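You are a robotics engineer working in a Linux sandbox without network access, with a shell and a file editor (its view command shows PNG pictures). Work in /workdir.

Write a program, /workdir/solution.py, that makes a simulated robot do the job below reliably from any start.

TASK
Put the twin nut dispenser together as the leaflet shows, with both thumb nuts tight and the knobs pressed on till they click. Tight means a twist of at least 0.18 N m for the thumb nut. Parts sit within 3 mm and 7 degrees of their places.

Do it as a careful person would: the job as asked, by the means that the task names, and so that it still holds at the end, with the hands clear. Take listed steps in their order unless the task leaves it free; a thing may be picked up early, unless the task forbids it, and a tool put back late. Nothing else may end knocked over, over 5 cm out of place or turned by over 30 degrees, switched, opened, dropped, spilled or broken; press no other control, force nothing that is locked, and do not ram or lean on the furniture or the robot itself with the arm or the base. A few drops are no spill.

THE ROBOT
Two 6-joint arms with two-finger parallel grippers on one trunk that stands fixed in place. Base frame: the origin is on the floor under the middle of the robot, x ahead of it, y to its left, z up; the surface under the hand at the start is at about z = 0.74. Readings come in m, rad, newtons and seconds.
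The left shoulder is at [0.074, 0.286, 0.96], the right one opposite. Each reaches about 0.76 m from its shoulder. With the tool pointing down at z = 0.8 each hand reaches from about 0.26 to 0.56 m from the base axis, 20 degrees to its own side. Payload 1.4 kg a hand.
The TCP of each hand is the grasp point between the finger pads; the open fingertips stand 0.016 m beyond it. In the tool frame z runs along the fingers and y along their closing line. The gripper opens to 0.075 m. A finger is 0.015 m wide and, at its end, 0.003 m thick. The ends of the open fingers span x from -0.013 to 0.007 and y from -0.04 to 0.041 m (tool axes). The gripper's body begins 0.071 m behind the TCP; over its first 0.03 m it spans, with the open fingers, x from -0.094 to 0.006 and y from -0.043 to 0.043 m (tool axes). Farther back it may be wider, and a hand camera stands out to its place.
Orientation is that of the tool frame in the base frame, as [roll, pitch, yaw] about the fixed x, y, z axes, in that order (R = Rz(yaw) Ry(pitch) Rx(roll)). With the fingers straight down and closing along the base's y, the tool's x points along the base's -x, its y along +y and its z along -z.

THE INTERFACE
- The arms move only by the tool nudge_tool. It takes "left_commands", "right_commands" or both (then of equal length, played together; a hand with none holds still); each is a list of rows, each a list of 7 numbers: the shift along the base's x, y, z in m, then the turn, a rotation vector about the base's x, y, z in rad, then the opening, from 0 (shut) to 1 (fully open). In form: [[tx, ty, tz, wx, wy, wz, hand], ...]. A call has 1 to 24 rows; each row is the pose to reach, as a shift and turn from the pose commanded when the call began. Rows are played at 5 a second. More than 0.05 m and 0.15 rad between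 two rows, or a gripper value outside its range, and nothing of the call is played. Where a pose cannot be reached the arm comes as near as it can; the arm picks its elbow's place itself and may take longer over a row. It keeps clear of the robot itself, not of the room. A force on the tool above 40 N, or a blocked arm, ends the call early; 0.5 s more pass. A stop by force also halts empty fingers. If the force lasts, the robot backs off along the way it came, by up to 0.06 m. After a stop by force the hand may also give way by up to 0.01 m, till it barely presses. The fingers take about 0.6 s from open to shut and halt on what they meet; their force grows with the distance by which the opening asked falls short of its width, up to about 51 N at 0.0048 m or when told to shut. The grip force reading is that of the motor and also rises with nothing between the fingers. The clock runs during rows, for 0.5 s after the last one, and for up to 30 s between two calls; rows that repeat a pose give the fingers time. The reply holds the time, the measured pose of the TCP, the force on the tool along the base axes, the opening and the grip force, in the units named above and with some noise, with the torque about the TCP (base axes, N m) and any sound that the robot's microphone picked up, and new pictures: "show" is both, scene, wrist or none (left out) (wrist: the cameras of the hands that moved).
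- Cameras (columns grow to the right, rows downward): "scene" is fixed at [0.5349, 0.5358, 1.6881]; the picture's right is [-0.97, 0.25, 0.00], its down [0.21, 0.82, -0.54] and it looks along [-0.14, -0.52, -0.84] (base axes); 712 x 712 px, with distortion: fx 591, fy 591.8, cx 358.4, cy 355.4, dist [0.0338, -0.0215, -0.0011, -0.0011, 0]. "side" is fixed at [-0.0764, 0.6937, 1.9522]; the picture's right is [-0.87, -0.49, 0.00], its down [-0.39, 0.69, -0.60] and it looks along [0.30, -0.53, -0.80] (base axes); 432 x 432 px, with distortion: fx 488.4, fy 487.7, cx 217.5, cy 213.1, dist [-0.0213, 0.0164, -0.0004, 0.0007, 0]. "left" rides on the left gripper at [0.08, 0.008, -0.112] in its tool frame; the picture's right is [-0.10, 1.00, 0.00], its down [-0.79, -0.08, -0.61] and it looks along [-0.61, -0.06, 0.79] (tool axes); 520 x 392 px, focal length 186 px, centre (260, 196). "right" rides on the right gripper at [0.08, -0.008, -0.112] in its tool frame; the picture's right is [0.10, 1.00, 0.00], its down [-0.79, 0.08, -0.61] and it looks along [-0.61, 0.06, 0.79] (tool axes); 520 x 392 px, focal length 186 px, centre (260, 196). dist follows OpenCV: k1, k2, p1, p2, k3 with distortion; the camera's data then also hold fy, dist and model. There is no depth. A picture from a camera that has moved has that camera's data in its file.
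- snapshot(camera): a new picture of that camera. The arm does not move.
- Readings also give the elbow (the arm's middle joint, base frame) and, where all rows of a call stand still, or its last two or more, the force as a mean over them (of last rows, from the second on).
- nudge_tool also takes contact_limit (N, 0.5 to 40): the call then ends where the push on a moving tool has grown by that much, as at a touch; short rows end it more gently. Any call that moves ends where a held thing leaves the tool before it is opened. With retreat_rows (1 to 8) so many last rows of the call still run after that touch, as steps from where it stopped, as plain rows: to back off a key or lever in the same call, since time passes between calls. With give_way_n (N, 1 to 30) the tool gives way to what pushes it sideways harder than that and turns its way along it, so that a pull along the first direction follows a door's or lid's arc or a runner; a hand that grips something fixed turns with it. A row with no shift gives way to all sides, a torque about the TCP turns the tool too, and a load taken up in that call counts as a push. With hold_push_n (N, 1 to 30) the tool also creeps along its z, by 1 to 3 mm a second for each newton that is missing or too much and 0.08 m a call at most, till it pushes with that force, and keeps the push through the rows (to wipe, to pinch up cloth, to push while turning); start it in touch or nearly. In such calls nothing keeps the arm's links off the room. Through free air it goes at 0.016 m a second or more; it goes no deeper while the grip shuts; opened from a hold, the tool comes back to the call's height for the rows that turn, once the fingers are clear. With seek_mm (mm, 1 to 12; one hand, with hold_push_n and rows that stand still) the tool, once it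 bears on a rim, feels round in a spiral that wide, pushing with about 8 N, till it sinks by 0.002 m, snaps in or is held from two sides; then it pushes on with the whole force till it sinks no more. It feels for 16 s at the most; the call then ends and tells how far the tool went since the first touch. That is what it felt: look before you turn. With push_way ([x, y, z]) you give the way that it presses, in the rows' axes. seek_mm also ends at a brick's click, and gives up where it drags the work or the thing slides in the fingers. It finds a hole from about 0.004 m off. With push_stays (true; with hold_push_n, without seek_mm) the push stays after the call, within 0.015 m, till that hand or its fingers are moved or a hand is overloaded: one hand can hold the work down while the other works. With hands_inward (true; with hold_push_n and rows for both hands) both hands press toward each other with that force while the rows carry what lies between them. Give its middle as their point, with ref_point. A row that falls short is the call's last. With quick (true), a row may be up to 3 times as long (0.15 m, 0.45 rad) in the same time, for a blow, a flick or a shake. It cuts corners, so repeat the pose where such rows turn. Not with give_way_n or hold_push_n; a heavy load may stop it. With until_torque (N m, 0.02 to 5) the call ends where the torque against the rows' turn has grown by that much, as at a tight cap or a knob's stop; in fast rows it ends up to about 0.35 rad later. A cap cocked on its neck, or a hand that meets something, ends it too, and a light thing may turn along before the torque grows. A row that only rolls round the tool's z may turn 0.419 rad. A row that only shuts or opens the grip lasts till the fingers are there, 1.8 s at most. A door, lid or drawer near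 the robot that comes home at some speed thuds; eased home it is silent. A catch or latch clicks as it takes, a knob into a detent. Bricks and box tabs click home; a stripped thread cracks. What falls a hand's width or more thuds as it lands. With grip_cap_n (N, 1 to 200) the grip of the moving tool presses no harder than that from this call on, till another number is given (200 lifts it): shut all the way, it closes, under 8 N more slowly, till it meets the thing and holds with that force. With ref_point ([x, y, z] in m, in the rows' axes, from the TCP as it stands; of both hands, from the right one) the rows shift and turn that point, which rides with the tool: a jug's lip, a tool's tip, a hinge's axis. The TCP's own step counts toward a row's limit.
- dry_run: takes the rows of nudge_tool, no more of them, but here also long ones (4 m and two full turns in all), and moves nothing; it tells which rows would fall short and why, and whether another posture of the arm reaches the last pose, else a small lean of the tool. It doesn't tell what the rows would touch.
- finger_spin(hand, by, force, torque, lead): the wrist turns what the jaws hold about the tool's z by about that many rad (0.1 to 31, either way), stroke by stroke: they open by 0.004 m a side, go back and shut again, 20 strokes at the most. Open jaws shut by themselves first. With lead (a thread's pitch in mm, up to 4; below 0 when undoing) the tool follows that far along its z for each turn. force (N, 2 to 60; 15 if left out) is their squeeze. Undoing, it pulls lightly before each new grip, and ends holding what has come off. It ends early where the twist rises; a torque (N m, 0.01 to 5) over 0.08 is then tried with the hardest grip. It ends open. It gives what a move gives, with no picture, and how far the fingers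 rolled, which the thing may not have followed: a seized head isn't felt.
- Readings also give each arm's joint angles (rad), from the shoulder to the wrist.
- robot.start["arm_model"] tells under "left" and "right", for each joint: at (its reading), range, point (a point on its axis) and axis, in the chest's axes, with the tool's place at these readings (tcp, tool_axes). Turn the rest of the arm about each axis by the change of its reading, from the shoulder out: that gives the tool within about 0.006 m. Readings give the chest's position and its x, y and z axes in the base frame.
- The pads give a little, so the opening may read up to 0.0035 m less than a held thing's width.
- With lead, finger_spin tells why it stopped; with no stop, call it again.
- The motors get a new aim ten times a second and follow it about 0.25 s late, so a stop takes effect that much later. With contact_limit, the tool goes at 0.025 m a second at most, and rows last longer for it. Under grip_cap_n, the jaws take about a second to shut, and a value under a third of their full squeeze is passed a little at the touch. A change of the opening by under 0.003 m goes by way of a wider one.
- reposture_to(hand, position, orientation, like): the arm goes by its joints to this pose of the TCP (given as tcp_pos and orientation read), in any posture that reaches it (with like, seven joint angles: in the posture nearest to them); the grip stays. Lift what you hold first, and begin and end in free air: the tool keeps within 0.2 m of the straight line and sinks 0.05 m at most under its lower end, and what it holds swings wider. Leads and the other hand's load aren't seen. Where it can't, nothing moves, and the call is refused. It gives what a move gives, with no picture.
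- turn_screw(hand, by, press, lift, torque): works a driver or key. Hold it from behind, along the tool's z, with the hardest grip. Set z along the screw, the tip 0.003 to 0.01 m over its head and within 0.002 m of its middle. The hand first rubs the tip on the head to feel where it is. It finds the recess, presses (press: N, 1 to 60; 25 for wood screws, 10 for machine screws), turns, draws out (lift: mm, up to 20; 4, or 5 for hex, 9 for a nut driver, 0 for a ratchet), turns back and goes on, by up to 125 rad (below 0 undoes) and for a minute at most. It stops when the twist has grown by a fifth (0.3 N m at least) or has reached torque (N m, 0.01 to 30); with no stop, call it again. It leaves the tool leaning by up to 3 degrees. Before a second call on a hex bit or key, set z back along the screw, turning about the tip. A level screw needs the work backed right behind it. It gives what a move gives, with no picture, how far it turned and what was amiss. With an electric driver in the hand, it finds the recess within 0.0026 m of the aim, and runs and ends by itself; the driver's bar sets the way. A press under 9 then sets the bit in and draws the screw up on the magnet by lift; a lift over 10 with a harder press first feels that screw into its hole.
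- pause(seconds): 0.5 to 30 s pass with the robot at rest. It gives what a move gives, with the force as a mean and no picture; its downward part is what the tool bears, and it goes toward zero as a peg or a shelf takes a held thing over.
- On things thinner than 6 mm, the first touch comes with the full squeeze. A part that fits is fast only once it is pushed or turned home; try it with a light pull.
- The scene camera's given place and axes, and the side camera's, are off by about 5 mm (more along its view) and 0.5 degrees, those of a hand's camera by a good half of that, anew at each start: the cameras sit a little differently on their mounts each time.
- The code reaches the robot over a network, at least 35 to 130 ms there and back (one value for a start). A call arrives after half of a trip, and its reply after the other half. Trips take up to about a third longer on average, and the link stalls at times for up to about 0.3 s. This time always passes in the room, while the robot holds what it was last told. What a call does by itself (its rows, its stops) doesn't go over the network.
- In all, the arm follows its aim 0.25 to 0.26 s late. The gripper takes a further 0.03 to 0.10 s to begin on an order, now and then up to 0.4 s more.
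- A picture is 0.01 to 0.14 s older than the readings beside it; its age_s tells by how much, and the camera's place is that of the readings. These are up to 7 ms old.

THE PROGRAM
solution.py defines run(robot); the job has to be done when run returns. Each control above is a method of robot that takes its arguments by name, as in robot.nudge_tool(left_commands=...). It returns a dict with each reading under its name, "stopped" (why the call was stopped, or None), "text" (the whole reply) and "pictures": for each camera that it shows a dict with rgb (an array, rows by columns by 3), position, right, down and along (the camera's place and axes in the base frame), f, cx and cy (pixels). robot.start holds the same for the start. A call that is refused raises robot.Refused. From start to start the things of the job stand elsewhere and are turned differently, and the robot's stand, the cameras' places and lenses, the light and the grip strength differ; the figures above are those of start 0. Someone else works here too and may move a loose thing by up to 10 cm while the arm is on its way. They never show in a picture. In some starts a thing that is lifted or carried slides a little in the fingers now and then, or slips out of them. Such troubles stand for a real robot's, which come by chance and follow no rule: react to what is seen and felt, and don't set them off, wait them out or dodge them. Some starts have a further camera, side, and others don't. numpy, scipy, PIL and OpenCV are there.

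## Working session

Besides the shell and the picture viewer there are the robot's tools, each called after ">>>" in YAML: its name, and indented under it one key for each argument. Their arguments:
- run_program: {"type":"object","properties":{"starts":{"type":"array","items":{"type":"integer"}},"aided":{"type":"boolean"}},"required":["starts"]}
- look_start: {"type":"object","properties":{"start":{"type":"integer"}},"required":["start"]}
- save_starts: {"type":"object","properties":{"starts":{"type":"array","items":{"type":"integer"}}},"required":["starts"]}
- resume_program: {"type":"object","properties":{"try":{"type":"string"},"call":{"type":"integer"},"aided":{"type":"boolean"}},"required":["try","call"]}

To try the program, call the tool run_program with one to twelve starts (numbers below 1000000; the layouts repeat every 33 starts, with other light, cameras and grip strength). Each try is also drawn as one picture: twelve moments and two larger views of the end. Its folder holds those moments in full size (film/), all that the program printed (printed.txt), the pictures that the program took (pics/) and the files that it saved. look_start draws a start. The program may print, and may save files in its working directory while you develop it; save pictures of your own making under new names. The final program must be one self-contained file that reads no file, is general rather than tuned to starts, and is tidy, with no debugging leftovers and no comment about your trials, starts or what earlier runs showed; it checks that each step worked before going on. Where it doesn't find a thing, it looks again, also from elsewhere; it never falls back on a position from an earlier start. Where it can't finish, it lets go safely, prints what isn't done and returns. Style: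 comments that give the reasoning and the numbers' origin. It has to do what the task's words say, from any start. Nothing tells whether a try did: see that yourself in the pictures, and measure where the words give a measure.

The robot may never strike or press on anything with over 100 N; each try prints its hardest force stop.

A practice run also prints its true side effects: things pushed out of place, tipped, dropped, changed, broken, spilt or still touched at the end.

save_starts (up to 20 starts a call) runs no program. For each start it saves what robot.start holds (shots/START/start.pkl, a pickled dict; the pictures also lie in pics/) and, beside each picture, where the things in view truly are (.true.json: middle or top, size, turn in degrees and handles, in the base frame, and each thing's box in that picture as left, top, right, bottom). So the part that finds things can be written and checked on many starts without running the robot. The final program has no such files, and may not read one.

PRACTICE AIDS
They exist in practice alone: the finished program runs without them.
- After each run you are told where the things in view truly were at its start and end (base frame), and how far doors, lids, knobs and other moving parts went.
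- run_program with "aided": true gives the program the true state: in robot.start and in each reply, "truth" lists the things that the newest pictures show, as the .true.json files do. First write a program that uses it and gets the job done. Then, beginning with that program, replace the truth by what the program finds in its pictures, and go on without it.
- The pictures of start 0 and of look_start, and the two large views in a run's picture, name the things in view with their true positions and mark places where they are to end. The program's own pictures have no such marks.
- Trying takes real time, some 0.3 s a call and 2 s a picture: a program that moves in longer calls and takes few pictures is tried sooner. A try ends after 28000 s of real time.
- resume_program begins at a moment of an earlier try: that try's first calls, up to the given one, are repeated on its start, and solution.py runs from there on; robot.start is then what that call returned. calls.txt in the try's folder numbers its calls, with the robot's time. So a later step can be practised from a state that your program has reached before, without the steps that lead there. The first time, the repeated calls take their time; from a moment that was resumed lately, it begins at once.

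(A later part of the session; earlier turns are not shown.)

>>> run_program:
  starts: [177,184,195,183,197,180,170,172,194,166,185,173]
  aided: true

```text
start 177: the program ran to its end; ended at 1127 s after 518 calls; force stops 0; side effects: none; picture: runs/037_start177/film.png
truly, at the start (base frame, m): dispenser stand middle [0.572, 0.05, 0.795], turned -81.0 degrees; bridge plate middle [0.436, 0.027, 0.745], turned -87.0 degrees; catch cup middle [0.349, 0.121, 0.761], turned -69.0 degrees; wheel housing middle [0.675, 0.36, 0.771], turned -18.0 degrees; paddle wheel middle [0.388, 0.276, 0.758], turned -89.0 degrees; hopper middle [0.616, 0.537, 0.794], turned 178.0 degrees; red hopper lid middle [0.402, 0.481, 0.754], turned 74.0 degrees; red price ticket middle [0.678, -0.327, 0.769], turned -97.0 degrees; catch cup middle [0.424, -0.227, 0.761], turned 132.0 degrees; wheel housing middle [0.509, -0.163, 0.771], turned -105.0 degrees; paddle wheel middle [0.541, -0.246, 0.758], turned -90.0 degrees; hopper middle [0.553, -0.342, 0.794], turned -113.0 degrees; green hopper lid middle [0.417, -0.368, 0.754], turned -19.0 degrees; green price ticket middle [0.688, -0.242, 0.769], turned -97.0 degrees; thumb nut middle [0.485, 0.384, 0.748], turned 20.0 degrees; wheel knob middle [0.584, 0.337, 0.749], turned -155.0 degrees
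truly, at the end (base frame, m): dispenser stand middle [0.572, 0.05, 0.795], turned -81.0 degrees; bridge plate middle [0.584, 0.052, 0.833], turned -81.0 degrees; catch cup middle [0.576, 0.098, 0.777], turned -29.0 degrees; wheel housing middle [0.576, 0.1, 0.846], turned -82.0 degrees; paddle wheel middle [0.569, 0.099, 0.864], turned -82.0 degrees; hopper middle [0.576, 0.1, 0.924], turned 99.0 degrees; red hopper lid middle [0.576, 0.099, 0.984], turned 99.0 degrees; red price ticket middle [0.517, 0.09, 0.777], turned -81.0 degrees; catch cup middle [0.592, 0.005, 0.777], turned 125.0 degrees; wheel housing middle [0.591, 0.005, 0.846], turned -82.0 degrees; paddle wheel middle [0.583, 0.004, 0.864], turned -83.0 degrees; hopper middle [0.592, 0.005, 0.924], turned -82.0 degrees; green hopper lid middle [0.591, 0.004, 0.984], turned -82.0 degrees; green price ticket middle [0.535, -0.005, 0.777], turned -81.0 degrees; thumb nut middle [0.565, 0.168, 0.846], turned -39.0 degrees; wheel knob middle [0.551, 0.0, 0.864], turned 97.0 degrees
DONE | placed 17 | t 1127 wall 2307 cpu 129 MB 244 | ['311 something has been moved']

start 184: the program ran to its end; ended at 1078 s after 488 calls; force stops 0; side effects: none; picture: runs/037_start184/film.png
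truly, at the start (base frame, m): dispenser stand middle [0.522, 0.27, 0.795], turned -82.0 degrees; bridge plate middle [0.399, 0.326, 0.745], turned -91.0 degrees; catch cup middle [0.426, 0.737, 0.761], turned 79.0 degrees; wheel housing middle [0.314, 0.349, 0.771], turned 176.0 degrees; paddle wheel middle [0.519, 0.595, 0.758], turned -87.0 degrees; hopper middle [0.345, 0.581, 0.794], turned 38.0 degrees; red hopper lid middle [0.69, 0.666, 0.754], turned 42.0 degrees; red price ticket middle [0.584, -0.024, 0.769], turned -69.0 degrees; catch cup middle [0.297, 0.147, 0.761], turned -86.0 degrees; wheel housing middle [0.669, -0.089, 0.771], turned 160.0 degrees; paddle wheel middle [0.328, 0.041, 0.758], turned -77.0 degrees; hopper middle [0.537, -0.145, 0.794], turned 134.0 degrees; green hopper lid middle [0.357, -0.057, 0.754], turned -47.0 degrees; green price ticket middle [0.554, 0.056, 0.769], turned -69.0 degrees; thumb nut middle [0.459, 0.526, 0.748], turned -26.0 degrees; wheel knob middle [0.323, 0.476, 0.749], turned -163.0 degrees
truly, at the end (base frame, m): dispenser stand middle [0.522, 0.27, 0.795], turned -82.0 degrees; bridge plate middle [0.533, 0.272, 0.833], turned -82.0 degrees; catch cup middle [0.539, 0.223, 0.777], turned 27.0 degrees; wheel housing middle [0.526, 0.32, 0.846], turned 98.0 degrees; paddle wheel middle [0.531, 0.223, 0.864], turned -82.0 degrees; hopper middle [0.391, -0.117, 0.775], turned -44.0 degrees; red hopper lid middle [0.646, 0.626, 0.754], turned 38.0 degrees; red price ticket middle [0.584, -0.024, 0.769], turned -69.0 degrees; catch cup middle [0.525, 0.319, 0.777], turned -48.0 degrees; wheel housing middle [0.54, 0.224, 0.846], turned -82.0 degrees; paddle wheel middle [0.518, 0.319, 0.864], turned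 -82.0 degrees; hopper middle [0.526, 0.321, 0.924], turned -82.0 degrees; green hopper lid middle [0.349, -0.056, 0.754], turned -47.0 degrees; green price ticket middle [0.554, 0.056, 0.769], turned -69.0 degrees; thumb nut middle [0.517, 0.389, 0.846], turned -79.0 degrees; wheel knob middle [0.5, 0.219, 0.864], turned 98.0 degrees
FAILED no grip takes the hopper to its place | placed 12 | t 1078 wall 2166 cpu 138 MB 252 | ['486 no grip takes the hopper to its place', '486 no grip takes the hopper to its place', '486 no grip takes the hopper to its place', '486 no grip takes the hopper to its place', '486 no grip takes the hopper to its place', '486 no grip takes the hopper to its place', '486 no grip takes the hopper to its place', '486 no grip takes the hopper to its place', '486 no grip takes the hopper to its place', '486 no grip takes the hopper to its place']

start 195: the program ran to its end; ended at 899 s after 395 calls; force stops 2, the hardest at 40 N; side effects: none; picture: runs/037_start195/film.png
truly, at the start (base frame, m): dispenser stand middle [0.587, -0.019, 0.795], turned 80.0 degrees; bridge plate middle [0.427, -0.034, 0.745], turned -92.0 degrees; catch cup middle [0.659, 0.249, 0.761], turned -6.0 degrees; wheel housing middle [0.368, 0.166, 0.771], turned 177.0 degrees; paddle wheel middle [0.519, 0.204, 0.758], turned -115.0 degrees; hopper middle [0.585, 0.37, 0.794], turned -58.0 degrees; red hopper lid middle [0.464, 0.437, 0.754], turned -158.0 degrees; red price ticket middle [0.65, -0.33, 0.769], turned -92.0 degrees; catch cup middle [0.344, -0.203, 0.761], turned 78.0 degrees; wheel housing middle [0.436, -0.234, 0.771], turned -129.0 degrees; paddle wheel middle [0.522, -0.339, 0.758], turned -112.0 degrees; hopper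 middle [0.372, -0.48, 0.794], turned -98.0 degrees; green hopper lid middle [0.552, -0.445, 0.754], turned 24.0 degrees; green price ticket middle [0.654, -0.244, 0.769], turned -92.0 degrees; thumb nut middle [0.354, 0.375, 0.748], turned -89.0 degrees; wheel knob middle [0.492, 0.344, 0.749], turned -164.0 degrees
truly, at the end (base frame, m): dispenser stand middle [0.592, -0.024, 0.795], turned 78.0 degrees; bridge plate middle [0.582, -0.022, 0.833], turned -102.0 degrees; catch cup middle [0.591, 0.027, 0.777], turned -17.0 degrees; wheel housing middle [0.368, 0.166, 0.771], turned 177.0 degrees; paddle wheel middle [0.519, 0.204, 0.758], turned -115.0 degrees; hopper middle [0.585, 0.37, 0.794], turned -58.0 degrees; red hopper lid middle [0.464, 0.437, 0.754], turned -158.0 degrees; red price ticket middle [0.65, -0.33, 0.769], turned -92.0 degrees; catch cup middle [0.571, -0.067, 0.777], turned 109.0 degrees; wheel housing middle [0.436, -0.234, 0.771], turned -129.0 degrees; paddle wheel middle [0.522, -0.339, 0.758], turned -112.0 degrees; hopper middle [0.368, -0.361, 0.794], turned 40.0 degrees; green hopper lid middle [0.552, -0.445, 0.754], turned 24.0 degrees; green price ticket middle [0.654, -0.244, 0.769], turned -92.0 degrees; thumb nut middle [0.606, 0.094, 0.846], turned -179.0 degrees; wheel knob middle [0.492, 0.344, 0.749], turned -164.0 degrees
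While clearing up: the arm fell short.
FAILED stopped in row 9 (right hand): the arm was blocked (hand on something outside); the commanded pose is now the measured one | placed 4 | t 899 wall 1853 cpu 162 MB 315 | ['235 the fingers missed the thumb nut', '246 something has been moved', '265 something has been moved', '286 stopped in row 1 (left hand): the force on the tool passed i', '302 stopped in row 1 (left hand): the force on the tool passed i', '318 stopped in row 1 (left hand): the held thing left the tool; ', '332 stopped in row 1 (left hand): the held thing left the tool; ', '347 stopped in row 1 (left hand): the held thing left the tool; ', '359 the fingers missed the thumb nut', '386 stopped in row 9 (right hand): the arm was blocked (hand on ', '388 the arm fell short']

start 183: the program ran to its end; ended at 502 s after 209 calls; force stops 0; side effects: none; picture: runs/037_start183/film.png
truly, at the start (base frame, m): dispenser stand middle [0.425, 0.01, 0.795], turned -68.0 degrees; bridge plate middle [0.267, 0.012, 0.745], turned -89.0 degrees; catch cup middle [0.234, 0.325, 0.761], turned 132.0 degrees; wheel housing middle [0.271, 0.234, 0.771], turned -39.0 degrees; paddle wheel middle [0.352, 0.338, 0.758], turned -101.0 degrees; hopper middle [0.502, 0.395, 0.794], turned -81.0 degrees; red hopper lid middle [0.471, 0.259, 0.754], turned -56.0 degrees; red price ticket middle [0.498, -0.352, 0.769], turned -115.0 degrees; catch cup middle [0.23, -0.213, 0.761], turned -131.0 degrees; wheel housing middle [0.227, -0.328, 0.771], turned 50.0 degrees; paddle wheel middle [0.399, -0.215, 0.758], turned -55.0 degrees; hopper middle [0.436, -0.46, 0.794], turned 171.0 degrees; green hopper lid middle [0.316, -0.445, 0.754], turned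 -38.0 degrees; green price ticket middle [0.535, -0.274, 0.769], turned -115.0 degrees; thumb nut middle [0.199, 0.172, 0.748], turned 115.0 degrees; wheel knob middle [0.434, 0.41, 0.749], turned -169.0 degrees
truly, at the end (base frame, m): dispenser stand middle [0.425, 0.01, 0.795], turned -68.0 degrees; bridge plate middle [0.435, 0.014, 0.833], turned -68.0 degrees; catch cup middle [0.419, 0.058, 0.777], turned 109.0 degrees; wheel housing middle [0.271, 0.234, 0.771], turned -39.0 degrees; paddle wheel middle [0.352, 0.338, 0.758], turned -101.0 degrees; hopper middle [0.502, 0.395, 0.794], turned -81.0 degrees; red hopper lid middle [0.471, 0.259, 0.754], turned -56.0 degrees; red price ticket middle [0.498, -0.352, 0.769], turned -115.0 degrees; catch cup middle [0.454, -0.031, 0.777], turned 117.0 degrees; wheel housing middle [0.285, -0.33, 0.771], turned 53.0 degrees; paddle wheel middle [0.399, -0.215, 0.758], turned -55.0 degrees; hopper middle [0.436, -0.46, 0.794], turned 171.0 degrees; green hopper lid middle [0.316, -0.445, 0.754], turned -38.0 degrees; green price ticket middle [0.535, -0.274, 0.769], turned -115.0 degrees; thumb nut middle [0.196, 0.163, 0.748], turned 115.0 degrees; wheel knob middle [0.434, 0.41, 0.749], turned -169.0 degrees
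FAILED the arm fell short | placed 3 | t 502 wall 843 cpu 80 MB 269 | ['77 stopped in row 5 (right hand): the held thing left the tool;', '96 the arm fell short', '108 the arm fell short', '122 the arm fell short', '135 the arm fell short', '147 the arm fell short', '161 the arm fell short', '174 the arm fell short', '187 the arm fell short', '200 the arm fell short']

start 197: the program ran to its end; ended at 972 s after 458 calls; force stops 1, the hardest at 40 N; side effects: none; picture: runs/037_start197/film.png
truly, at the start (base frame, m): dispenser stand middle [0.516, 0.054, 0.795], turned -102.0 degrees; bridge plate middle [0.378, -0.096, 0.745], turned 86.0 degrees; catch cup middle [0.586, 0.424, 0.761], turned 114.0 degrees; wheel housing middle [0.365, 0.295, 0.771], turned -147.0 degrees; paddle wheel middle [0.386, 0.382, 0.758], turned -111.0 degrees; hopper middle [0.516, 0.318, 0.794], turned -178.0 degrees; red hopper lid middle [0.471, 0.587, 0.754], turned 11.0 degrees; red price ticket middle [0.59, -0.256, 0.769], turned -93.0 degrees; catch cup middle [0.36, 0.189, 0.761], turned -170.0 degrees; wheel housing middle [0.735, -0.223, 0.771], turned -89.0 degrees; paddle wheel middle [0.494, -0.134, 0.758], turned -78.0 degrees; hopper middle [0.497, -0.287, 0.794], turned 174.0 degrees; green hopper lid middle [0.457, -0.392, 0.754], turned -31.0 degrees; green price ticket middle [0.595, -0.17, 0.769], turned -93.0 degrees; thumb nut middle [0.583, 0.581, 0.748], turned 106.0 degrees; wheel knob middle [0.505, 0.43, 0.749], turned 141.0 degrees
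truly, at the end (base frame, m): dispenser stand middle [0.516, 0.054, 0.795], turned -102.0 degrees; bridge plate middle [0.527, 0.053, 0.833], turned 78.0 degrees; catch cup middle [0.518, 0.004, 0.777], turned 72.0 degrees; wheel housing middle [0.537, 0.1, 0.846], turned -103.0 degrees; paddle wheel middle [0.53, 0.101, 0.864], turned -103.0 degrees; hopper middle [0.538, 0.1, 0.924], turned 77.0 degrees; red hopper lid middle [0.538, 0.1, 0.984], turned -103.0 degrees; red price ticket middle [0.482, 0.111, 0.777], turned -102.0 degrees; catch cup middle [0.537, 0.098, 0.777], turned -168.0 degrees; wheel housing middle [0.518, 0.005, 0.846], turned -101.0 degrees; paddle wheel middle [0.51, 0.006, 0.864], turned -101.0 degrees; hopper middle [0.518, 0.005, 0.924], turned -101.0 degrees; green hopper lid middle [0.518, 0.005, 0.984], turned -101.0 degrees; green price ticket middle [0.461, 0.018, 0.777], turned -102.0 degrees; thumb nut middle [0.552, 0.167, 0.846], turned 29.0 degrees; wheel knob middle [0.48, 0.012, 0.864], turned -101.0 degrees
DONE | placed 17 | t 972 wall 2054 cpu 121 MB 321 | ['115 stopped in row 4 (left hand): the force on the tool passed i', '291 the paddle wheel lies otherwise than it seemed']

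start 180: the program ran to its end; ended at 1118 s after 531 calls; force stops 2, the hardest at 40 N; side effects: none; picture: runs/037_start180/film.png
truly, at the start (base frame, m): dispenser stand middle [0.536, 0.164, 0.795], turned -95.0 degrees; bridge plate middle [0.425, 0.05, 0.745], turned -90.0 degrees; catch cup middle [0.348, 0.117, 0.761], turned -149.0 degrees; wheel housing middle [0.663, 0.487, 0.771], turned 109.0 degrees; paddle wheel middle [0.58, 0.348, 0.758], turned -83.0 degrees; hopper middle [0.689, 0.338, 0.794], turned 99.0 degrees; red hopper lid middle [0.386, 0.372, 0.754], turned 125.0 degrees; red price ticket middle [0.605, -0.27, 0.769], turned -110.0 degrees; catch cup middle [0.482, -0.199, 0.761], turned 33.0 degrees; wheel housing middle [0.528, -0.444, 0.771], turned 81.0 degrees; paddle wheel middle [0.506, -0.107, 0.758], turned -81.0 degrees; hopper middle [0.645, -0.452, 0.794], turned -11.0 degrees; green hopper lid middle [0.475, -0.35, 0.754], turned 3.0 degrees; green price ticket middle [0.635, -0.189, 0.769], turned -110.0 degrees; thumb nut middle [0.417, 0.548, 0.748], turned -104.0 degrees; wheel knob middle [0.649, 0.175, 0.749], turned 126.0 degrees
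truly, at the end (base frame, m): dispenser stand middle [0.536, 0.164, 0.795], turned -95.0 degrees; bridge plate middle [0.548, 0.163, 0.833], turned -95.0 degrees; catch cup middle [0.551, 0.209, 0.777], turned -125.0 degrees; wheel housing middle [0.552, 0.211, 0.846], turned 85.0 degrees; paddle wheel middle [0.544, 0.211, 0.864], turned -94.0 degrees; hopper middle [0.553, 0.211, 0.924], turned 85.0 degrees; red hopper lid middle [0.553, 0.211, 0.984], turned 85.0 degrees; red price ticket middle [0.495, 0.215, 0.777], turned -95.0 degrees; catch cup middle [0.545, 0.114, 0.777], turned 60.0 degrees; wheel housing middle [0.544, 0.115, 0.846], turned 86.0 degrees; paddle wheel middle [0.536, 0.116, 0.864], turned -94.0 degrees; hopper middle [0.545, 0.115, 0.924], turned 86.0 degrees; green hopper lid middle [0.544, 0.115, 0.984], turned 86.0 degrees; green price ticket middle [0.487, 0.12, 0.777], turned -95.0 degrees; thumb nut middle [0.557, 0.281, 0.846], turned -173.0 degrees; wheel knob middle [0.513, 0.213, 0.864], turned 86.0 degrees
DONE | placed 17 | t 1118 wall 2199 cpu 151 MB 264 | ['61 something has been moved', '224 stopped in row 4 (left hand): the force on the tool passed i', '267 stopped in row 3 (left hand): the force on the tool passed i']

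start 170: the program ran to its end; ended at 981 s after 458 calls; force stops 0; side effects: none; picture: runs/037_start170/film.png
truly, at the start (base frame, m): dispenser stand middle [0.484, -0.001, 0.795], turned -94.0 degrees; bridge plate middle [0.357, -0.022, 0.745], turned -91.0 degrees; catch cup middle [0.456, 0.341, 0.761], turned -114.0 degrees; wheel housing middle [0.571, 0.192, 0.771], turned 122.0 degrees; paddle wheel middle [0.475, 0.241, 0.758], turned -95.0 degrees; hopper middle [0.301, 0.169, 0.794], turned 89.0 degrees; red hopper lid middle [0.481, 0.48, 0.754], turned 98.0 degrees; red price ticket middle [0.69, -0.351, 0.769], turned -76.0 degrees; catch cup middle [0.365, -0.2, 0.761], turned -90.0 degrees; wheel housing middle [0.377, -0.277, 0.771], turned -73.0 degrees; paddle wheel middle [0.466, -0.218, 0.758], turned -81.0 degrees; hopper middle [0.49, -0.368, 0.794], turned 1.0 degrees; green hopper lid middle [0.377, -0.406, 0.754], turned 59.0 degrees; green price ticket middle [0.669, -0.268, 0.769], turned -76.0 degrees; thumb nut middle [0.608, 0.033, 0.748], turned -29.0 degrees; wheel knob middle [0.392, 0.465, 0.749], turned 138.0 degrees
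truly, at the end (base frame, m): dispenser stand middle [0.484, -0.001, 0.795], turned -94.0 degrees; bridge plate middle [0.495, -0.001, 0.833], turned -94.0 degrees; catch cup middle [0.5, 0.045, 0.777], turned -147.0 degrees; wheel housing middle [0.499, 0.046, 0.846], turned 87.0 degrees; paddle wheel middle [0.49, 0.047, 0.864], turned -93.0 degrees; hopper middle [0.499, 0.046, 0.924], turned 87.0 degrees; red hopper lid middle [0.499, 0.046, 0.984], turned 87.0 degrees; red price ticket middle [0.439, 0.049, 0.777], turned -94.0 degrees; catch cup middle [0.493, -0.051, 0.777], turned -123.0 degrees; wheel housing middle [0.492, -0.05, 0.846], turned -93.0 degrees; paddle wheel middle [0.484, -0.049, 0.864], turned -94.0 degrees; hopper middle [0.493, -0.049, 0.924], turned 87.0 degrees; green hopper lid middle [0.493, -0.049, 0.984], turned 87.0 degrees; green price ticket middle [0.436, -0.046, 0.777], turned -94.0 degrees; thumb nut middle [0.503, 0.116, 0.846], turned -100.0 degrees; wheel knob middle [0.452, -0.046, 0.864], turned -94.0 degrees
DONE | placed 17 | t 981 wall 2144 cpu 133 MB 258 | ['347 something has been moved']

start 172: the program ran to its end; ended at 1237 s after 558 calls; force stops 0; side effects: none; picture: runs/037_start172/film.png
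truly, at the start (base frame, m): dispenser stand middle [0.407, -0.341, 0.795], turned -90.0 degrees; bridge plate middle [0.285, -0.3, 0.745], turned -94.0 degrees; catch cup middle [0.306, 0.144, 0.761], turned 80.0 degrees; wheel housing middle [0.211, -0.235, 0.771], turned 90.0 degrees; paddle wheel middle [0.414, 0.002, 0.758], turned -55.0 degrees; hopper middle [0.531, -0.009, 0.794], turned -50.0 degrees; red hopper lid middle [0.244, 0.039, 0.754], turned -63.0 degrees; red price ticket middle [0.497, -0.615, 0.769], turned -85.0 degrees; catch cup middle [0.295, -0.547, 0.761], turned 16.0 degrees; wheel housing middle [0.235, -0.642, 0.771], turned 169.0 degrees; paddle wheel middle [0.384, -0.524, 0.758], turned -85.0 degrees; hopper middle [0.313, -0.805, 0.794], turned -157.0 degrees; green hopper lid middle [0.486, -0.743, 0.754], turned -27.0 degrees; green price ticket middle [0.489, -0.529, 0.769], turned -85.0 degrees; thumb nut middle [0.265, -0.125, 0.748], turned -157.0 degrees; wheel knob middle [0.197, -0.122, 0.749], turned 167.0 degrees
truly, at the end (base frame, m): dispenser stand middle [0.407, -0.341, 0.795], turned -90.0 degrees; bridge plate middle [0.418, -0.341, 0.833], turned -90.0 degrees; catch cup middle [0.418, -0.39, 0.777], turned 3.0 degrees; wheel housing middle [0.418, -0.293, 0.846], turned 90.0 degrees; paddle wheel middle [0.412, -0.39, 0.864], turned -90.0 degrees; hopper middle [0.419, -0.389, 0.924], turned -90.0 degrees; red hopper lid middle [0.418, -0.292, 0.984], turned -90.0 degrees; red price ticket middle [0.361, -0.293, 0.777], turned -90.0 degrees; catch cup middle [0.418, -0.293, 0.777], turned 62.0 degrees; wheel housing middle [0.419, -0.389, 0.846], turned -90.0 degrees; paddle wheel middle [0.41, -0.293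, 0.864], turned -92.0 degrees; hopper middle [0.419, -0.293, 0.924], turned -90.0 degrees; green hopper lid middle [0.419, -0.389, 0.984], turned -90.0 degrees; green price ticket middle [0.363, -0.389, 0.777], turned -90.0 degrees; thumb nut middle [0.419, -0.223, 0.846], turned 123.0 degrees; wheel knob middle [0.378, -0.292, 0.864], turned 88.0 degrees
DONE | placed 17 | t 1237 wall 2473 cpu 163 MB 243 | ['267 the arm fell short', '280 the arm fell short', '292 the arm fell short', '304 the arm fell short', '316 the arm fell short', '328 the arm fell short', '340 the arm fell short', '352 the arm fell short', '435 something has been moved']

start 194: the program ran to its end; ended at 872 s after 398 calls; force stops 0; side effects: none; picture: runs/037_start194/film.png
truly, at the start (base frame, m): dispenser stand middle [0.444, 0.326, 0.795], turned -93.0 degrees; bridge plate middle [0.325, 0.35, 0.745], turned -90.0 degrees; catch cup middle [0.245, 0.285, 0.761], turned -21.0 degrees; wheel housing middle [0.52, 0.587, 0.771], turned -165.0 degrees; paddle wheel middle [0.358, 0.656, 0.758], turned -78.0 degrees; hopper middle [0.513, 0.763, 0.794], turned -114.0 degrees; red hopper lid middle [0.341, 0.788, 0.754], turned 123.0 degrees; red price ticket middle [0.513, -0.018, 0.769], turned -80.0 degrees; catch cup middle [0.497, -0.132, 0.761], turned -5.0 degrees; wheel housing middle [0.313, 0.154, 0.771], turned -27.0 degrees; paddle wheel middle [0.323, 0.06, 0.758], turned -80.0 degrees; hopper middle [0.707, 0.071, 0.794], turned 110.0 degrees; green hopper lid middle [0.314, -0.039, 0.754], turned 128.0 degrees; green price ticket middle [0.498, 0.066, 0.769], turned -80.0 degrees; thumb nut middle [0.304, 0.585, 0.748], turned 63.0 degrees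; wheel knob middle [0.44, 0.536, 0.749], turned 64.0 degrees
truly, at the end (base frame, m): dispenser stand middle [0.444, 0.326, 0.795], turned -93.0 degrees; bridge plate middle [0.455, 0.326, 0.833], turned -93.0 degrees; catch cup middle [0.452, 0.278, 0.777], turned 37.0 degrees; wheel housing middle [0.459, 0.374, 0.846], turned -93.0 degrees; paddle wheel middle [0.446, 0.278, 0.864], turned -93.0 degrees; hopper middle [0.459, 0.375, 0.924], turned -93.0 degrees; red hopper lid middle [0.459, 0.374, 0.984], turned 87.0 degrees; red price ticket middle [0.402, 0.377, 0.777], turned -94.0 degrees; catch cup middle [0.46, 0.373, 0.777], turned 52.0 degrees; wheel housing middle [0.453, 0.278, 0.846], turned 87.0 degrees; paddle wheel middle [0.452, 0.375, 0.864], turned -93.0 degrees; hopper middle [0.454, 0.278, 0.924], turned 87.0 degrees; green hopper lid middle [0.453, 0.278, 0.984], turned -93.0 degrees; green price ticket middle [0.396, 0.281, 0.777], turned -94.0 degrees; thumb nut middle [0.463, 0.443, 0.846], turned 1.0 degrees; wheel knob middle [0.421, 0.377, 0.864], turned 87.0 degrees
DONE | placed 17 | t 872 wall 1974 cpu 131 MB 264 | []

start 166: the program ran to its end; ended at 1196 s after 565 calls; force stops 0; side effects: none; picture: runs/037_start166/film.png
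truly, at the start (base frame, m): dispenser stand middle [0.583, 0.018, 0.795], turned -105.0 degrees; bridge plate middle [0.44, -0.1, 0.745], turned -91.0 degrees; catch cup middle [0.43, 0.138, 0.761], turned -121.0 degrees; wheel housing middle [0.37, 0.317, 0.771], turned -73.0 degrees; paddle wheel middle [0.451, 0.231, 0.758], turned -97.0 degrees; hopper middle [0.626, 0.341, 0.794], turned -161.0 degrees; red hopper lid middle [0.504, 0.368, 0.754], turned -168.0 degrees; red price ticket middle [0.602, -0.286, 0.769], turned -87.0 degrees; catch cup middle [0.364, -0.475, 0.761], turned 72.0 degrees; wheel housing middle [0.439, -0.279, 0.771], turned -88.0 degrees; paddle wheel middle [0.52, -0.33, 0.758], turned -82.0 degrees; hopper middle [0.708, -0.268, 0.794], turned 139.0 degrees; green hopper lid middle [0.557, -0.428, 0.754], turned 110.0 degrees; green price ticket middle [0.597, -0.2, 0.769], turned -87.0 degrees; thumb nut middle [0.371, -0.042, 0.748], turned 158.0 degrees; wheel knob middle [0.561, 0.252, 0.749], turned -178.0 degrees
truly, at the end (base frame, m): dispenser stand middle [0.583, 0.018, 0.795], turned -105.0 degrees; bridge plate middle [0.594, 0.015, 0.833], turned -106.0 degrees; catch cup middle [0.608, 0.061, 0.777], turned -106.0 degrees; wheel housing middle [0.608, 0.062, 0.846], turned -106.0 degrees; paddle wheel middle [0.599, 0.064, 0.864], turned -106.0 degrees; hopper middle [0.608, 0.061, 0.924], turned -107.0 degrees; red hopper lid middle [0.608, 0.061, 0.984], turned -107.0 degrees; red price ticket middle [0.552, 0.077, 0.777], turned -104.0 degrees; catch cup middle [0.582, -0.03, 0.777], turned 147.0 degrees; wheel housing middle [0.581, -0.031, 0.846], turned -104.0 degrees; paddle wheel middle [0.573, -0.03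, 0.864], turned -104.0 degrees; hopper middle [0.581, -0.032, 0.924], turned 76.0 degrees; green hopper lid middle [0.581, -0.031, 0.984], turned 76.0 degrees; green price ticket middle [0.526, -0.015, 0.777], turned -105.0 degrees; thumb nut middle [0.625, 0.129, 0.846], turned 139.0 degrees; wheel knob middle [0.542, -0.022, 0.864], turned -104.0 degrees
DONE | placed 17 | t 1196 wall 2296 cpu 149 MB 266 | ['461 something has been moved']

start 185: the program ran to its end; ended at 1023 s after 451 calls; force stops 0; side effects: none; picture: runs/037_start185/film.png
truly, at the start (base frame, m): dispenser stand middle [0.474, 0.181, 0.795], turned 111.0 degrees; bridge plate middle [0.289, 0.15, 0.745], turned -106.0 degrees; catch cup middle [0.342, 0.384, 0.761], turned -58.0 degrees; wheel housing middle [0.277, 0.468, 0.771], turned -95.0 degrees; paddle wheel middle [0.435, 0.386, 0.758], turned -87.0 degrees; hopper middle [0.632, 0.458, 0.794], turned 56.0 degrees; red hopper lid middle [0.285, 0.581, 0.754], turned 37.0 degrees; red price ticket middle [0.566, -0.207, 0.769], turned -89.0 degrees; catch cup middle [0.466, -0.021, 0.761], turned 96.0 degrees; wheel housing middle [0.358, -0.209, 0.771], turned 164.0 degrees; paddle wheel middle [0.417, -0.14, 0.758], turned -90.0 degrees; hopper middle [0.473, -0.235, 0.794], turned 90.0 degrees; green hopper lid middle [0.438, -0.35, 0.754], turned 129.0 degrees; green price ticket middle [0.563, -0.122, 0.769], turned -89.0 degrees; thumb nut middle [0.404, 0.598, 0.748], turned 73.0 degrees; wheel knob middle [0.48, 0.508, 0.749], turned 124.0 degrees
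truly, at the end (base frame, m): dispenser stand middle [0.41, 0.176, 0.795], turned -93.0 degrees; bridge plate middle [0.421, 0.175, 0.833], turned 87.0 degrees; catch cup middle [0.418, 0.126, 0.777], turned 74.0 degrees; wheel housing middle [0.419, 0.126, 0.846], turned -92.0 degrees; paddle wheel middle [0.411, 0.127, 0.864], turned -92.0 degrees; hopper middle [0.425, 0.224, 0.924], turned 87.0 degrees; red hopper lid middle [0.425, 0.223, 0.984], turned -93.0 degrees; red price ticket middle [0.366, 0.226, 0.777], turned -93.0 degrees; catch cup middle [0.422, 0.223, 0.777], turned -86.0 degrees; wheel housing middle [0.424, 0.223, 0.846], turned -93.0 degrees; paddle wheel middle [0.416, 0.224, 0.864], turned -93.0 degrees; hopper middle [0.419, 0.126, 0.924], turned 87.0 degrees; green hopper lid middle [0.419, 0.125, 0.984], turned -93.0 degrees; green price ticket middle [0.362, 0.13, 0.777], turned -93.0 degrees; thumb nut middle [0.416, 0.057, 0.846], turned 141.0 degrees; wheel knob middle [0.379, 0.128, 0.864], turned 88.0 degrees
DONE | placed 17 | t 1023 wall 2247 cpu 137 MB 243 | []

start 173: the program ran to its end; ended at 0 s after 0 calls; force stops 0; side effects: none; picture: runs/037_start173/film.png
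truly, at the start (base frame, m): dispenser stand middle [0.595, -0.039, 0.795], turned -82.0 degrees; bridge plate middle [0.416, -0.049, 0.745], turned -96.0 degrees; catch cup middle [0.613, 0.339, 0.761], turned -11.0 degrees; wheel housing middle [0.619, 0.226, 0.771], turned 2.0 degrees; paddle wheel middle [0.559, 0.147, 0.758], turned -92.0 degrees; hopper middle [0.447, 0.457, 0.794], turned -28.0 degrees; red hopper lid middle [0.396, 0.191, 0.754], turned 1.0 degrees; red price ticket middle [0.667, -0.39, 0.769], turned -69.0 degrees; catch cup middle [0.45, -0.285, 0.761], turned -101.0 degrees; wheel housing middle [0.585, -0.488, 0.771], turned -128.0 degrees; paddle wheel middle [0.537, -0.335, 0.758], turned -79.0 degrees; hopper middle [0.468, -0.552, 0.794], turned 84.0 degrees; green hopper lid middle [0.416, -0.387, 0.754], turned 127.0 degrees; green price ticket middle [0.636, -0.309, 0.769], turned -69.0 degrees; thumb nut middle [0.645, 0.153, 0.748], turned 70.0 degrees; wheel knob middle [0.384, 0.268, 0.749], turned -144.0 degrees
truly, at the end (base frame, m): dispenser stand middle [0.595, -0.039, 0.795], turned -82.0 degrees; bridge plate middle [0.416, -0.049, 0.745], turned -96.0 degrees; catch cup middle [0.613, 0.339, 0.761], turned -11.0 degrees; wheel housing middle [0.619, 0.226, 0.771], turned 2.0 degrees; paddle wheel middle [0.559, 0.147, 0.758], turned -92.0 degrees; hopper middle [0.447, 0.457, 0.794], turned -28.0 degrees; red hopper lid middle [0.396, 0.191, 0.754], turned 1.0 degrees; red price ticket middle [0.667, -0.39, 0.769], turned -69.0 degrees; catch cup middle [0.45, -0.285, 0.761], turned -101.0 degrees; wheel housing middle [0.585, -0.488, 0.771], turned -128.0 degrees; paddle wheel middle [0.537, -0.335, 0.758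], turned -79.0 degrees; hopper middle [0.468, -0.552, 0.794], turned 84.0 degrees; green hopper lid middle [0.416, -0.387, 0.754], turned 127.0 degrees; green price ticket middle [0.636, -0.309, 0.769], turned -69.0 degrees; thumb nut middle [0.645, 0.153, 0.748], turned 70.0 degrees; wheel knob middle [0.384, 0.268, 0.749], turned -144.0 degrees
CRASH ~~~~^^
  File "/workdir/snap/037/30_vision.py", line 58, in table
    return np.array([x[0], x[-1], y[0], y[-1]])
                     ~^^^
IndexError: index 0 is out of bounds for axis 0 with size 0
 FINISH [0]
                               ~~~~~~~~~~~^^^
TypeError: 'NoneType' object is not subscriptable
 | placed 0 | t 0 wall 3 cpu 1 MB 186 | []
```

```bash
cd /workdir && sed -n 1,110p src/30_vision.py; ls runs/037_start173/ runs/037_start173/pics; cat /tmp/pert.txt | grep -v DONE | cut -c1-330; wc -l /tmp/pert.txt
```

```text
# ------------------------------------------------------------------ pictures

class View:
    """One picture, freed of lens distortion, with the camera's pose T (x right, y down, z along)."""

    def __init__(self, picture):
        rgb = np.ascontiguousarray(picture["rgb"])
        self.f, self.c = float(picture["f"]), np.array([picture["cx"], picture["cy"]], float) - 0.5
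        if "dist" in picture:
            K = np.array([[self.f, 0, self.c[0]], [0, self.f, self.c[1]], [0, 0, 1]])
            given = K.copy()
            given[1, 1] = picture["fy"]
            maps = cv2.initUndistortRectifyMap(given, np.array(picture["dist"], float), None, K,
                                               rgb.shape[1::-1], cv2.CV_32FC1)
            rgb = cv2.remap(rgb, *maps, cv2.INTER_CUBIC, borderMode=cv2.BORDER_REPLICATE)
        self.rgb = rgb
        self.size = np.array(rgb.shape[1::-1])
        u, _, vt = np.linalg.svd(np.array([picture["right"], picture["down"], picture["along"]]).T)
        self.T = frame(picture["position"], u @ vt)
        # The power lifts the weak edges of the black parts.
        self.tone = cv2.GaussianBlur(255 * (rgb.astype(np.float32) / 255) ** 0.8, (0, 0), 0.6)
        self.camera, self.blockers, self.looks, self.distances, self.near = None, [], {}, None, {}

    def pixels(self, local):
        return local[..., :2] / np.maximum(local[..., 2:], 1e-4) * self.f + self.c

    def project(self, points):
        return self.pixels(apply(inverse(self.T), points))

    def rays(self, pixels):
        return np.c_[(pixels - self.c) / self.f, np.ones(len(pixels))]

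    def at_height(self, pixels, z):
        way = self.rays(np.atleast_2d(pixels)) @ self.T[:3, :3].T
        return self.T[:3, 3] + way * ((z - self.T[2, 3]) / np.minimum(way[:, 2], -1e-3))[:, None]

    def inside(self, pixels, margin=2):
        return np.all((pixels > margin) & (pixels < self.size - 1 - margin), axis=-1)

    def wood_colour(self):
        """The table's colour in this picture, or None if too little of it shows."""
        grid = np.mgrid[0:self.size[0]:4, 0:self.size[1]:4].reshape(2, -1).T
        x, y, _ = self.at_height(grid, TABLE).T
        colours = self.rgb[grid[:, 1], grid[:, 0]].astype(float)
        r, g, b = colours.T
        wood = (x > 0.25) & (x < 0.7) & (abs(y) < 0.8) & (r > 1.16 * b) & (r > 0.97 * g) & (r < 1.25 * g) & (b > 55)
        return np.median(colours[wood], 0) if wood.sum() > 500 else None

    def table(self):
        """The table's extent (x0, x1, y0, y1), as far as this picture shows it."""
        x, y = np.mgrid[0.1:1.1:0.005, -1.1:1.1:0.005]
        pixels = self.project(np.stack([x, y, np.full_like(x, TABLE)], -1))
        wood = cv2.morphologyEx(np.uint8((read(self.looks[WOOD], pixels) > 0.5) & self.inside(pixels)),
                                cv2.MORPH_OPEN, np.ones((7, 7))) > 0
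        x, y = x[wood.sum(1) > 12, 0], y[0, wood.sum(0) > 12]
        return np.array([x[0], x[-1], y[0], y[-1]])

    def classify(self, wood):
        """How much each pixel looks like each material. Measuring against the table's colour takes out
        the light and the camera's cast; grey things then lie at a = -0.12, b = 0.22."""
        colour = cv2.GaussianBlur(self.rgb.astype(np.float32), (0, 0), 0.7) + 8
        r, g, b = np.log(colour / (wood + 8).astype(np.float32)).transpose(2, 0, 1)
        a, b, light = r - g, b - g, (r + g + b) / 3
        looks = {RED: ramp(a, 0.15, 0.4) * ramp(b + 0.3 * a, -0.1, 0.1),
                 ORANGE: ramp(a, 0.12, 0.3) * ramp(b + 0.3 * a, 0, -0.2),
                 GREEN: ramp(a, -0.2, -0.45) * ramp(b, 0.2, 0.05), BLUE: ramp(a, -0.2, -0.35) * ramp(b, 0.32, 0.48),
                 YELLOW: ramp(abs(a + 0.03), 0.25, 0.12) * ramp(b, -0.2, -0.45)}
        plain = 1 - np.minimum(sum(looks.values()), 1)
        grey = ramp(b - a, 0.08, 0.22)
        looks[BLACK] = plain * ramp(light + 0.5 * (1 - grey), -0.2, -0.65)
        looks[WHITE] = looks[METAL] = looks[CLEAR] = plain * grey * ramp(light, -1.1, -0.7)
        looks[WOOD] = plain * (1 - grey) * ramp(light, -1.4, -1.0)
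        self.looks = looks

    def nearness(self, sigma):
        """For eight directions, how near each pixel is to an edge that runs that way,
        less what the clutter around it would give by chance."""
        if self.distances is None:
            smooth = cv2.GaussianBlur(self.tone, (0, 0), 0.6)
            grey = smooth.mean(2, keepdims=True)
            channels = np.concatenate([grey, 1.4 * (smooth - grey)], axis=2)
            gx, gy = (cv2.Sobel(channels, cv2.CV_32F, *order) for order in ((1, 0), (0, 1)))
            xx, yy, xy = (np.einsum("ijk,ijk->ij", u, v) for u, v in ((gx, gx), (gy, gy), (gx, gy)))
            angle, size = 0.5 * np.arctan2(2 * xy, xx - yy), np.sqrt(xx + yy)
            edges = cv2.Canny((size * np.cos(angle)).astype(np.int16), (size * np.sin(angle)).astype(np.int16),
                              30, 50, L2gradient=True) > 0
            self.distances = []
            for k in range(8):
                free = np.ones(edges.shape, np.uint8)
                free[edges] = abs(wrap(angle[edges] - k * np.pi / 8, np.pi)) > 0.3
                self.distances.append(np.minimum(cv2.distanceTransform(free, cv2.DIST_L2, 3) * 8, 255).astype(np.uint8))
        if sigma not in self.near:
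            table = np.exp(-0.5 * (np.arange(256) / 8 / sigma) ** 2).astype(np.float32)
            maps = [cv2.LUT(d, table) for d in self.distances]
            self.near[sigma] = np.array([m - 0.7 * cv2.blur(m, (31, 31)) for m in maps])
        return self.near[sigma]


def read(image, pixels):
    """Bilinear lookup at pixels of shape (rows, columns, 2)."""
    return cv2.remap(image, pixels.astype(np.float32), None, cv2.INTER_LINEAR, borderMode=cv2.BORDER_REPLICATE)


def cast(view, shapes, pixels, through=CLEAR):
    """Depth, normal and material of the nearest surface behind each pixel, and which shape it is."""
    rays = view.rays(pixels).astype(np.float32)
    near = np.zeros(len(rays), np.float32)
    normals, stuff, owner = np.zeros((len(rays), 3)), np.full(len(rays), NOTHING), np.full(len(rays), -1)
runs/037_start173/:
calls.pkl
film
film.png
log.txt
looks.pkl
pics
printed.txt
solution.py
v000_scene.jpg

runs/037_start173/pics:
000_left.json
000_left.png
000_right.json
000_right.png
000_scene.json
000_scene.png
000_side.json
000_side.png
30+1 FAILED no grip takes the thumb nut to its place 4 t 253 calls 137 cpu 69 thumb nut>[0.872 -0.408] ['137 no grip takes the thumb nut to its place'] RAKEF cup.r30 RAKEF cup.l36 RAKEF pla.l42 RAKEF nut.l36 RAKEF RAKEF RAKEF RAKEF RAKEF RAKEF RAKEF RAKEF RAKEF RAKEF
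29+2 FAILED no grip takes the hopper to its place 12 t 540 calls 280 cpu 28 hopper>[0.750 0.046] ['280 no grip takes the hopper to its place'] cup.l6 cup.l42 pla.l18 nut.l18 nut.l18 hou.l6 hou.l24 whe.l12 whe.l12 kno.l-18 kno.l24> kno.r42 hop.l48
63 /tmp/pert.txt
```

View /workdir/runs/037_start173/v000_scene.jpg

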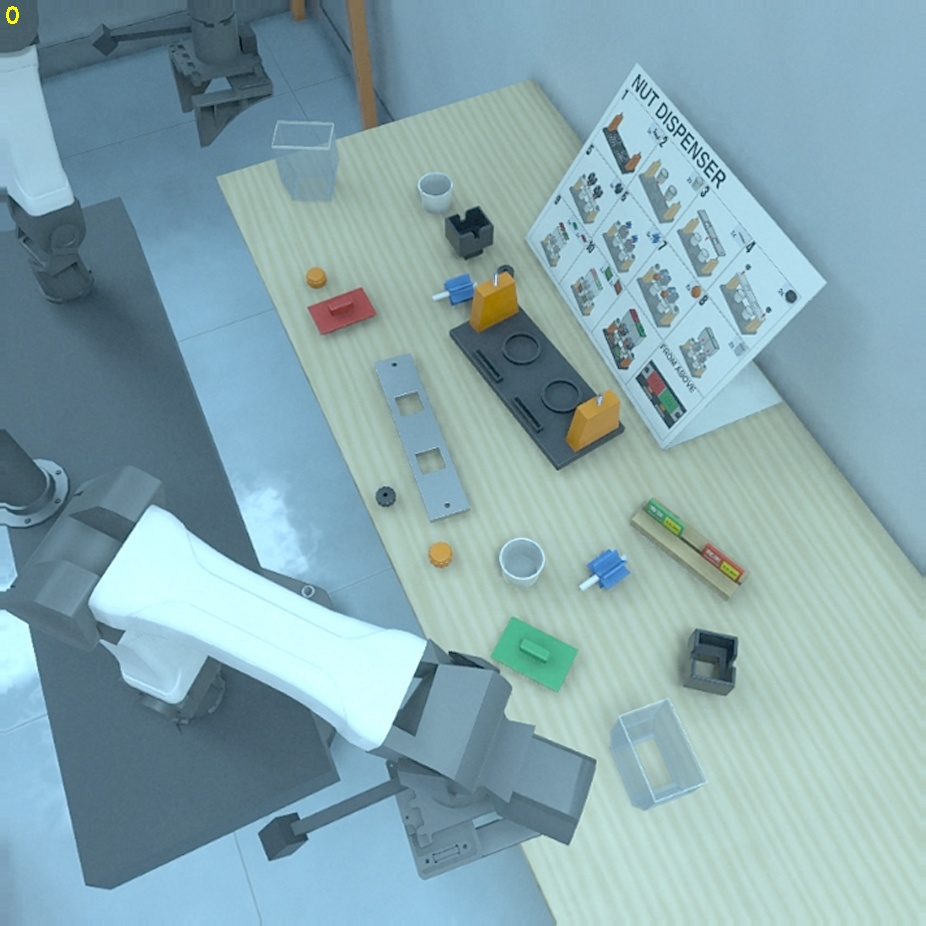

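>>> save_starts:
  starts: [1000,1001,1002,1003,1004,1005,1006,1007,1008,1009,1010,1011,1012,1013,1014,1015,1016,1017,1018,173]

```text
shots/1000: start.pkl, pics/000_scene.true.json, pics/000_right.true.json, pics/000_left.true.json, pics/000_side.true.json
shots/1001: start.pkl, pics/000_scene.true.json, pics/000_right.true.json, pics/000_left.true.json, pics/000_side.true.json
shots/1002: start.pkl, pics/000_scene.true.json, pics/000_right.true.json, pics/000_left.true.json, pics/000_side.true.json
shots/1003: start.pkl, pics/000_scene.true.json, pics/000_right.true.json, pics/000_left.true.json, pics/000_side.true.json
shots/1004: start.pkl, pics/000_scene.true.json, pics/000_right.true.json, pics/000_left.true.json, pics/000_side.true.json
shots/1005: start.pkl, pics/000_scene.true.json, pics/000_right.true.json, pics/000_left.true.json, pics/000_side.true.json
shots/1006: start.pkl, pics/000_scene.true.json, pics/000_right.true.json, pics/000_left.true.json, pics/000_side.true.json
shots/1007: start.pkl, pics/000_scene.true.json, pics/000_right.true.json, pics/000_left.true.json, pics/000_side.true.json
shots/1008: start.pkl, pics/000_scene.true.json, pics/000_right.true.json, pics/000_left.true.json, pics/000_side.true.json
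shots/1009: start.pkl, pics/000_scene.true.json, pics/000_right.true.json, pics/000_left.true.json, pics/000_side.true.json
shots/1010: start.pkl, pics/000_scene.true.json, pics/000_right.true.json, pics/000_left.true.json, pics/000_side.true.json
shots/1011: start.pkl, pics/000_scene.true.json, pics/000_right.true.json, pics/000_left.true.json, pics/000_side.true.json
shots/1012: start.pkl, pics/000_scene.true.json, pics/000_right.true.json, pics/000_left.true.json, pics/000_side.true.json
shots/1013: start.pkl, pics/000_scene.true.json, pics/000_right.true.json, pics/000_left.true.json, pics/000_side.true.json
shots/1014: start.pkl, pics/000_scene.true.json, pics/000_right.true.json, pics/000_left.true.json, pics/000_side.true.json
shots/1015: start.pkl, pics/000_scene.true.json, pics/000_right.true.json, pics/000_left.true.json, pics/000_side.true.json
shots/1016: start.pkl, pics/000_scene.true.json, pics/000_right.true.json, pics/000_left.true.json, pics/000_side.true.json
shots/1017: start.pkl, pics/000_scene.true.json, pics/000_right.true.json, pics/000_left.true.json, pics/000_side.true.json
shots/1018: start.pkl, pics/000_scene.true.json, pics/000_right.true.json, pics/000_left.true.json, pics/000_side.true.json
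shots/173: start.pkl, pics/000_scene.true.json, pics/000_right.true.json, pics/000_left.true.json, pics/000_side.true.json
```

```bash
cd /workdir; ls shots | wc -l; cat dev/t_survey.py; cat dev/mont.py | head -8; cat dev/truth.py
```

```text
53
from harness import *
def audit(w,st):
    TB=true_bodies(truth(st)); out=[]
    for b in w.bodies:
        e=[difference(b.pose(),U) for kk,U in TB if kk is b.kind]
        if not e: continue
        e=min(e,key=lambda x:norm(x[:3])); ye=abs(wrap(e[5],b.kind.period))/DEG if b.kind.period else 0
        if (norm(e[:3])>.02 and b.kind not in(NUT,KNOB)) or ye>4 or b.root().trust<.6: out.append('%s:%d/%d/t%d'%(b.kind.name[:7],norm(e[:3])*1e3,ye,b.root().trust*100))
    return out,[b.kind.name for b in w.missing()]
if __name__=='__main__':
  for run in sys.argv[1:]:
    C=calls(run); st=int(run.split('_')[1]); w=World(C[-1][2]); t0=time.time(); ims=[]
    for n in [-1,1,2,3,4,5]:
        r=unpack(C[n][2]); w.read(r)
        for c in ('scene','side','left','right'):
            if c in r.get('pictures',{}):
                B0=list(w.bodies); v,seen=w.absorb(c,r['pictures'][c],fingers=c in w.arms); gone=[b.kind.name for b in B0 if b not in w.bodies]; B0=list(w.bodies)
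                if c in('scene','side') or n>0: w.discover(v,.55)
                new=['%s:%d'%(b.kind.name,b.trust*100) for b in w.bodies if b not in B0]
                if c!='scene' and (new or gone): print('   ',n,c,'new',new,'gone',gone)
                if n>0: ims.append(draw(v,w.bodies,1.1,txt=(n,c),sup=seen))
    print(run,'%.1fs'%(time.time()-t0),*audit(w,st)); grid(ims,3)
import pickle, numpy as np, cv2, sys
def load(s): return pickle.load(open(f'/workdir/shots/{s}/start.pkl','rb'))
if __name__=='__main__':
    for b in range(0,33,6):
        ims=[]
        for s in range(b,min(b+6,33)):
            im=load(s)['pictures']['scene']['rgb']
            im=cv2.resize(im,(640,640),interpolation=cv2.INTER_AREA).copy()
import json, glob, numpy as np
def truth(s):
    out=[]
    for f in glob.glob(f'/workdir/shots/{s}/pics/*.true.json'):
        for t in json.load(open(f))['things']:
            if not any(o['name']==t['name'] and o['centre']==t['centre'] for o in out): out.append(t)
    return out
if __name__=='__main__':
    from collections import defaultdict
    D=defaultdict(list)
    for s in range(33):
        T=truth(s)
        for t in T: D[t['name']].append((s,*t['centre'],t['yaw'],t['tilt'],*t['size']))
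        print(s,len(T),end='; ')
    print()
    for n,v in D.items():
        v=np.array(v)
        print(n,len(v),'x',v[:,1].min(),v[:,1].max(),'y',v[:,2].min(),v[:,2].max(),'|y|min',abs(v[:,2]).min(),'z',v[:,3].min(),v[:,3].max(),'yaw',v[:,4].min(),v[:,4].max(),'tilt',set(v[:,5]),set(map(tuple,v[:,6:].tolist())))
    for n in ['dispenser stand','bridge plate','red price ticket','green price ticket','wheel housing','paddle wheel']:
        print(n,[(int(a[0]),a[1],a[2],a[4]) for a in D[n]])
```

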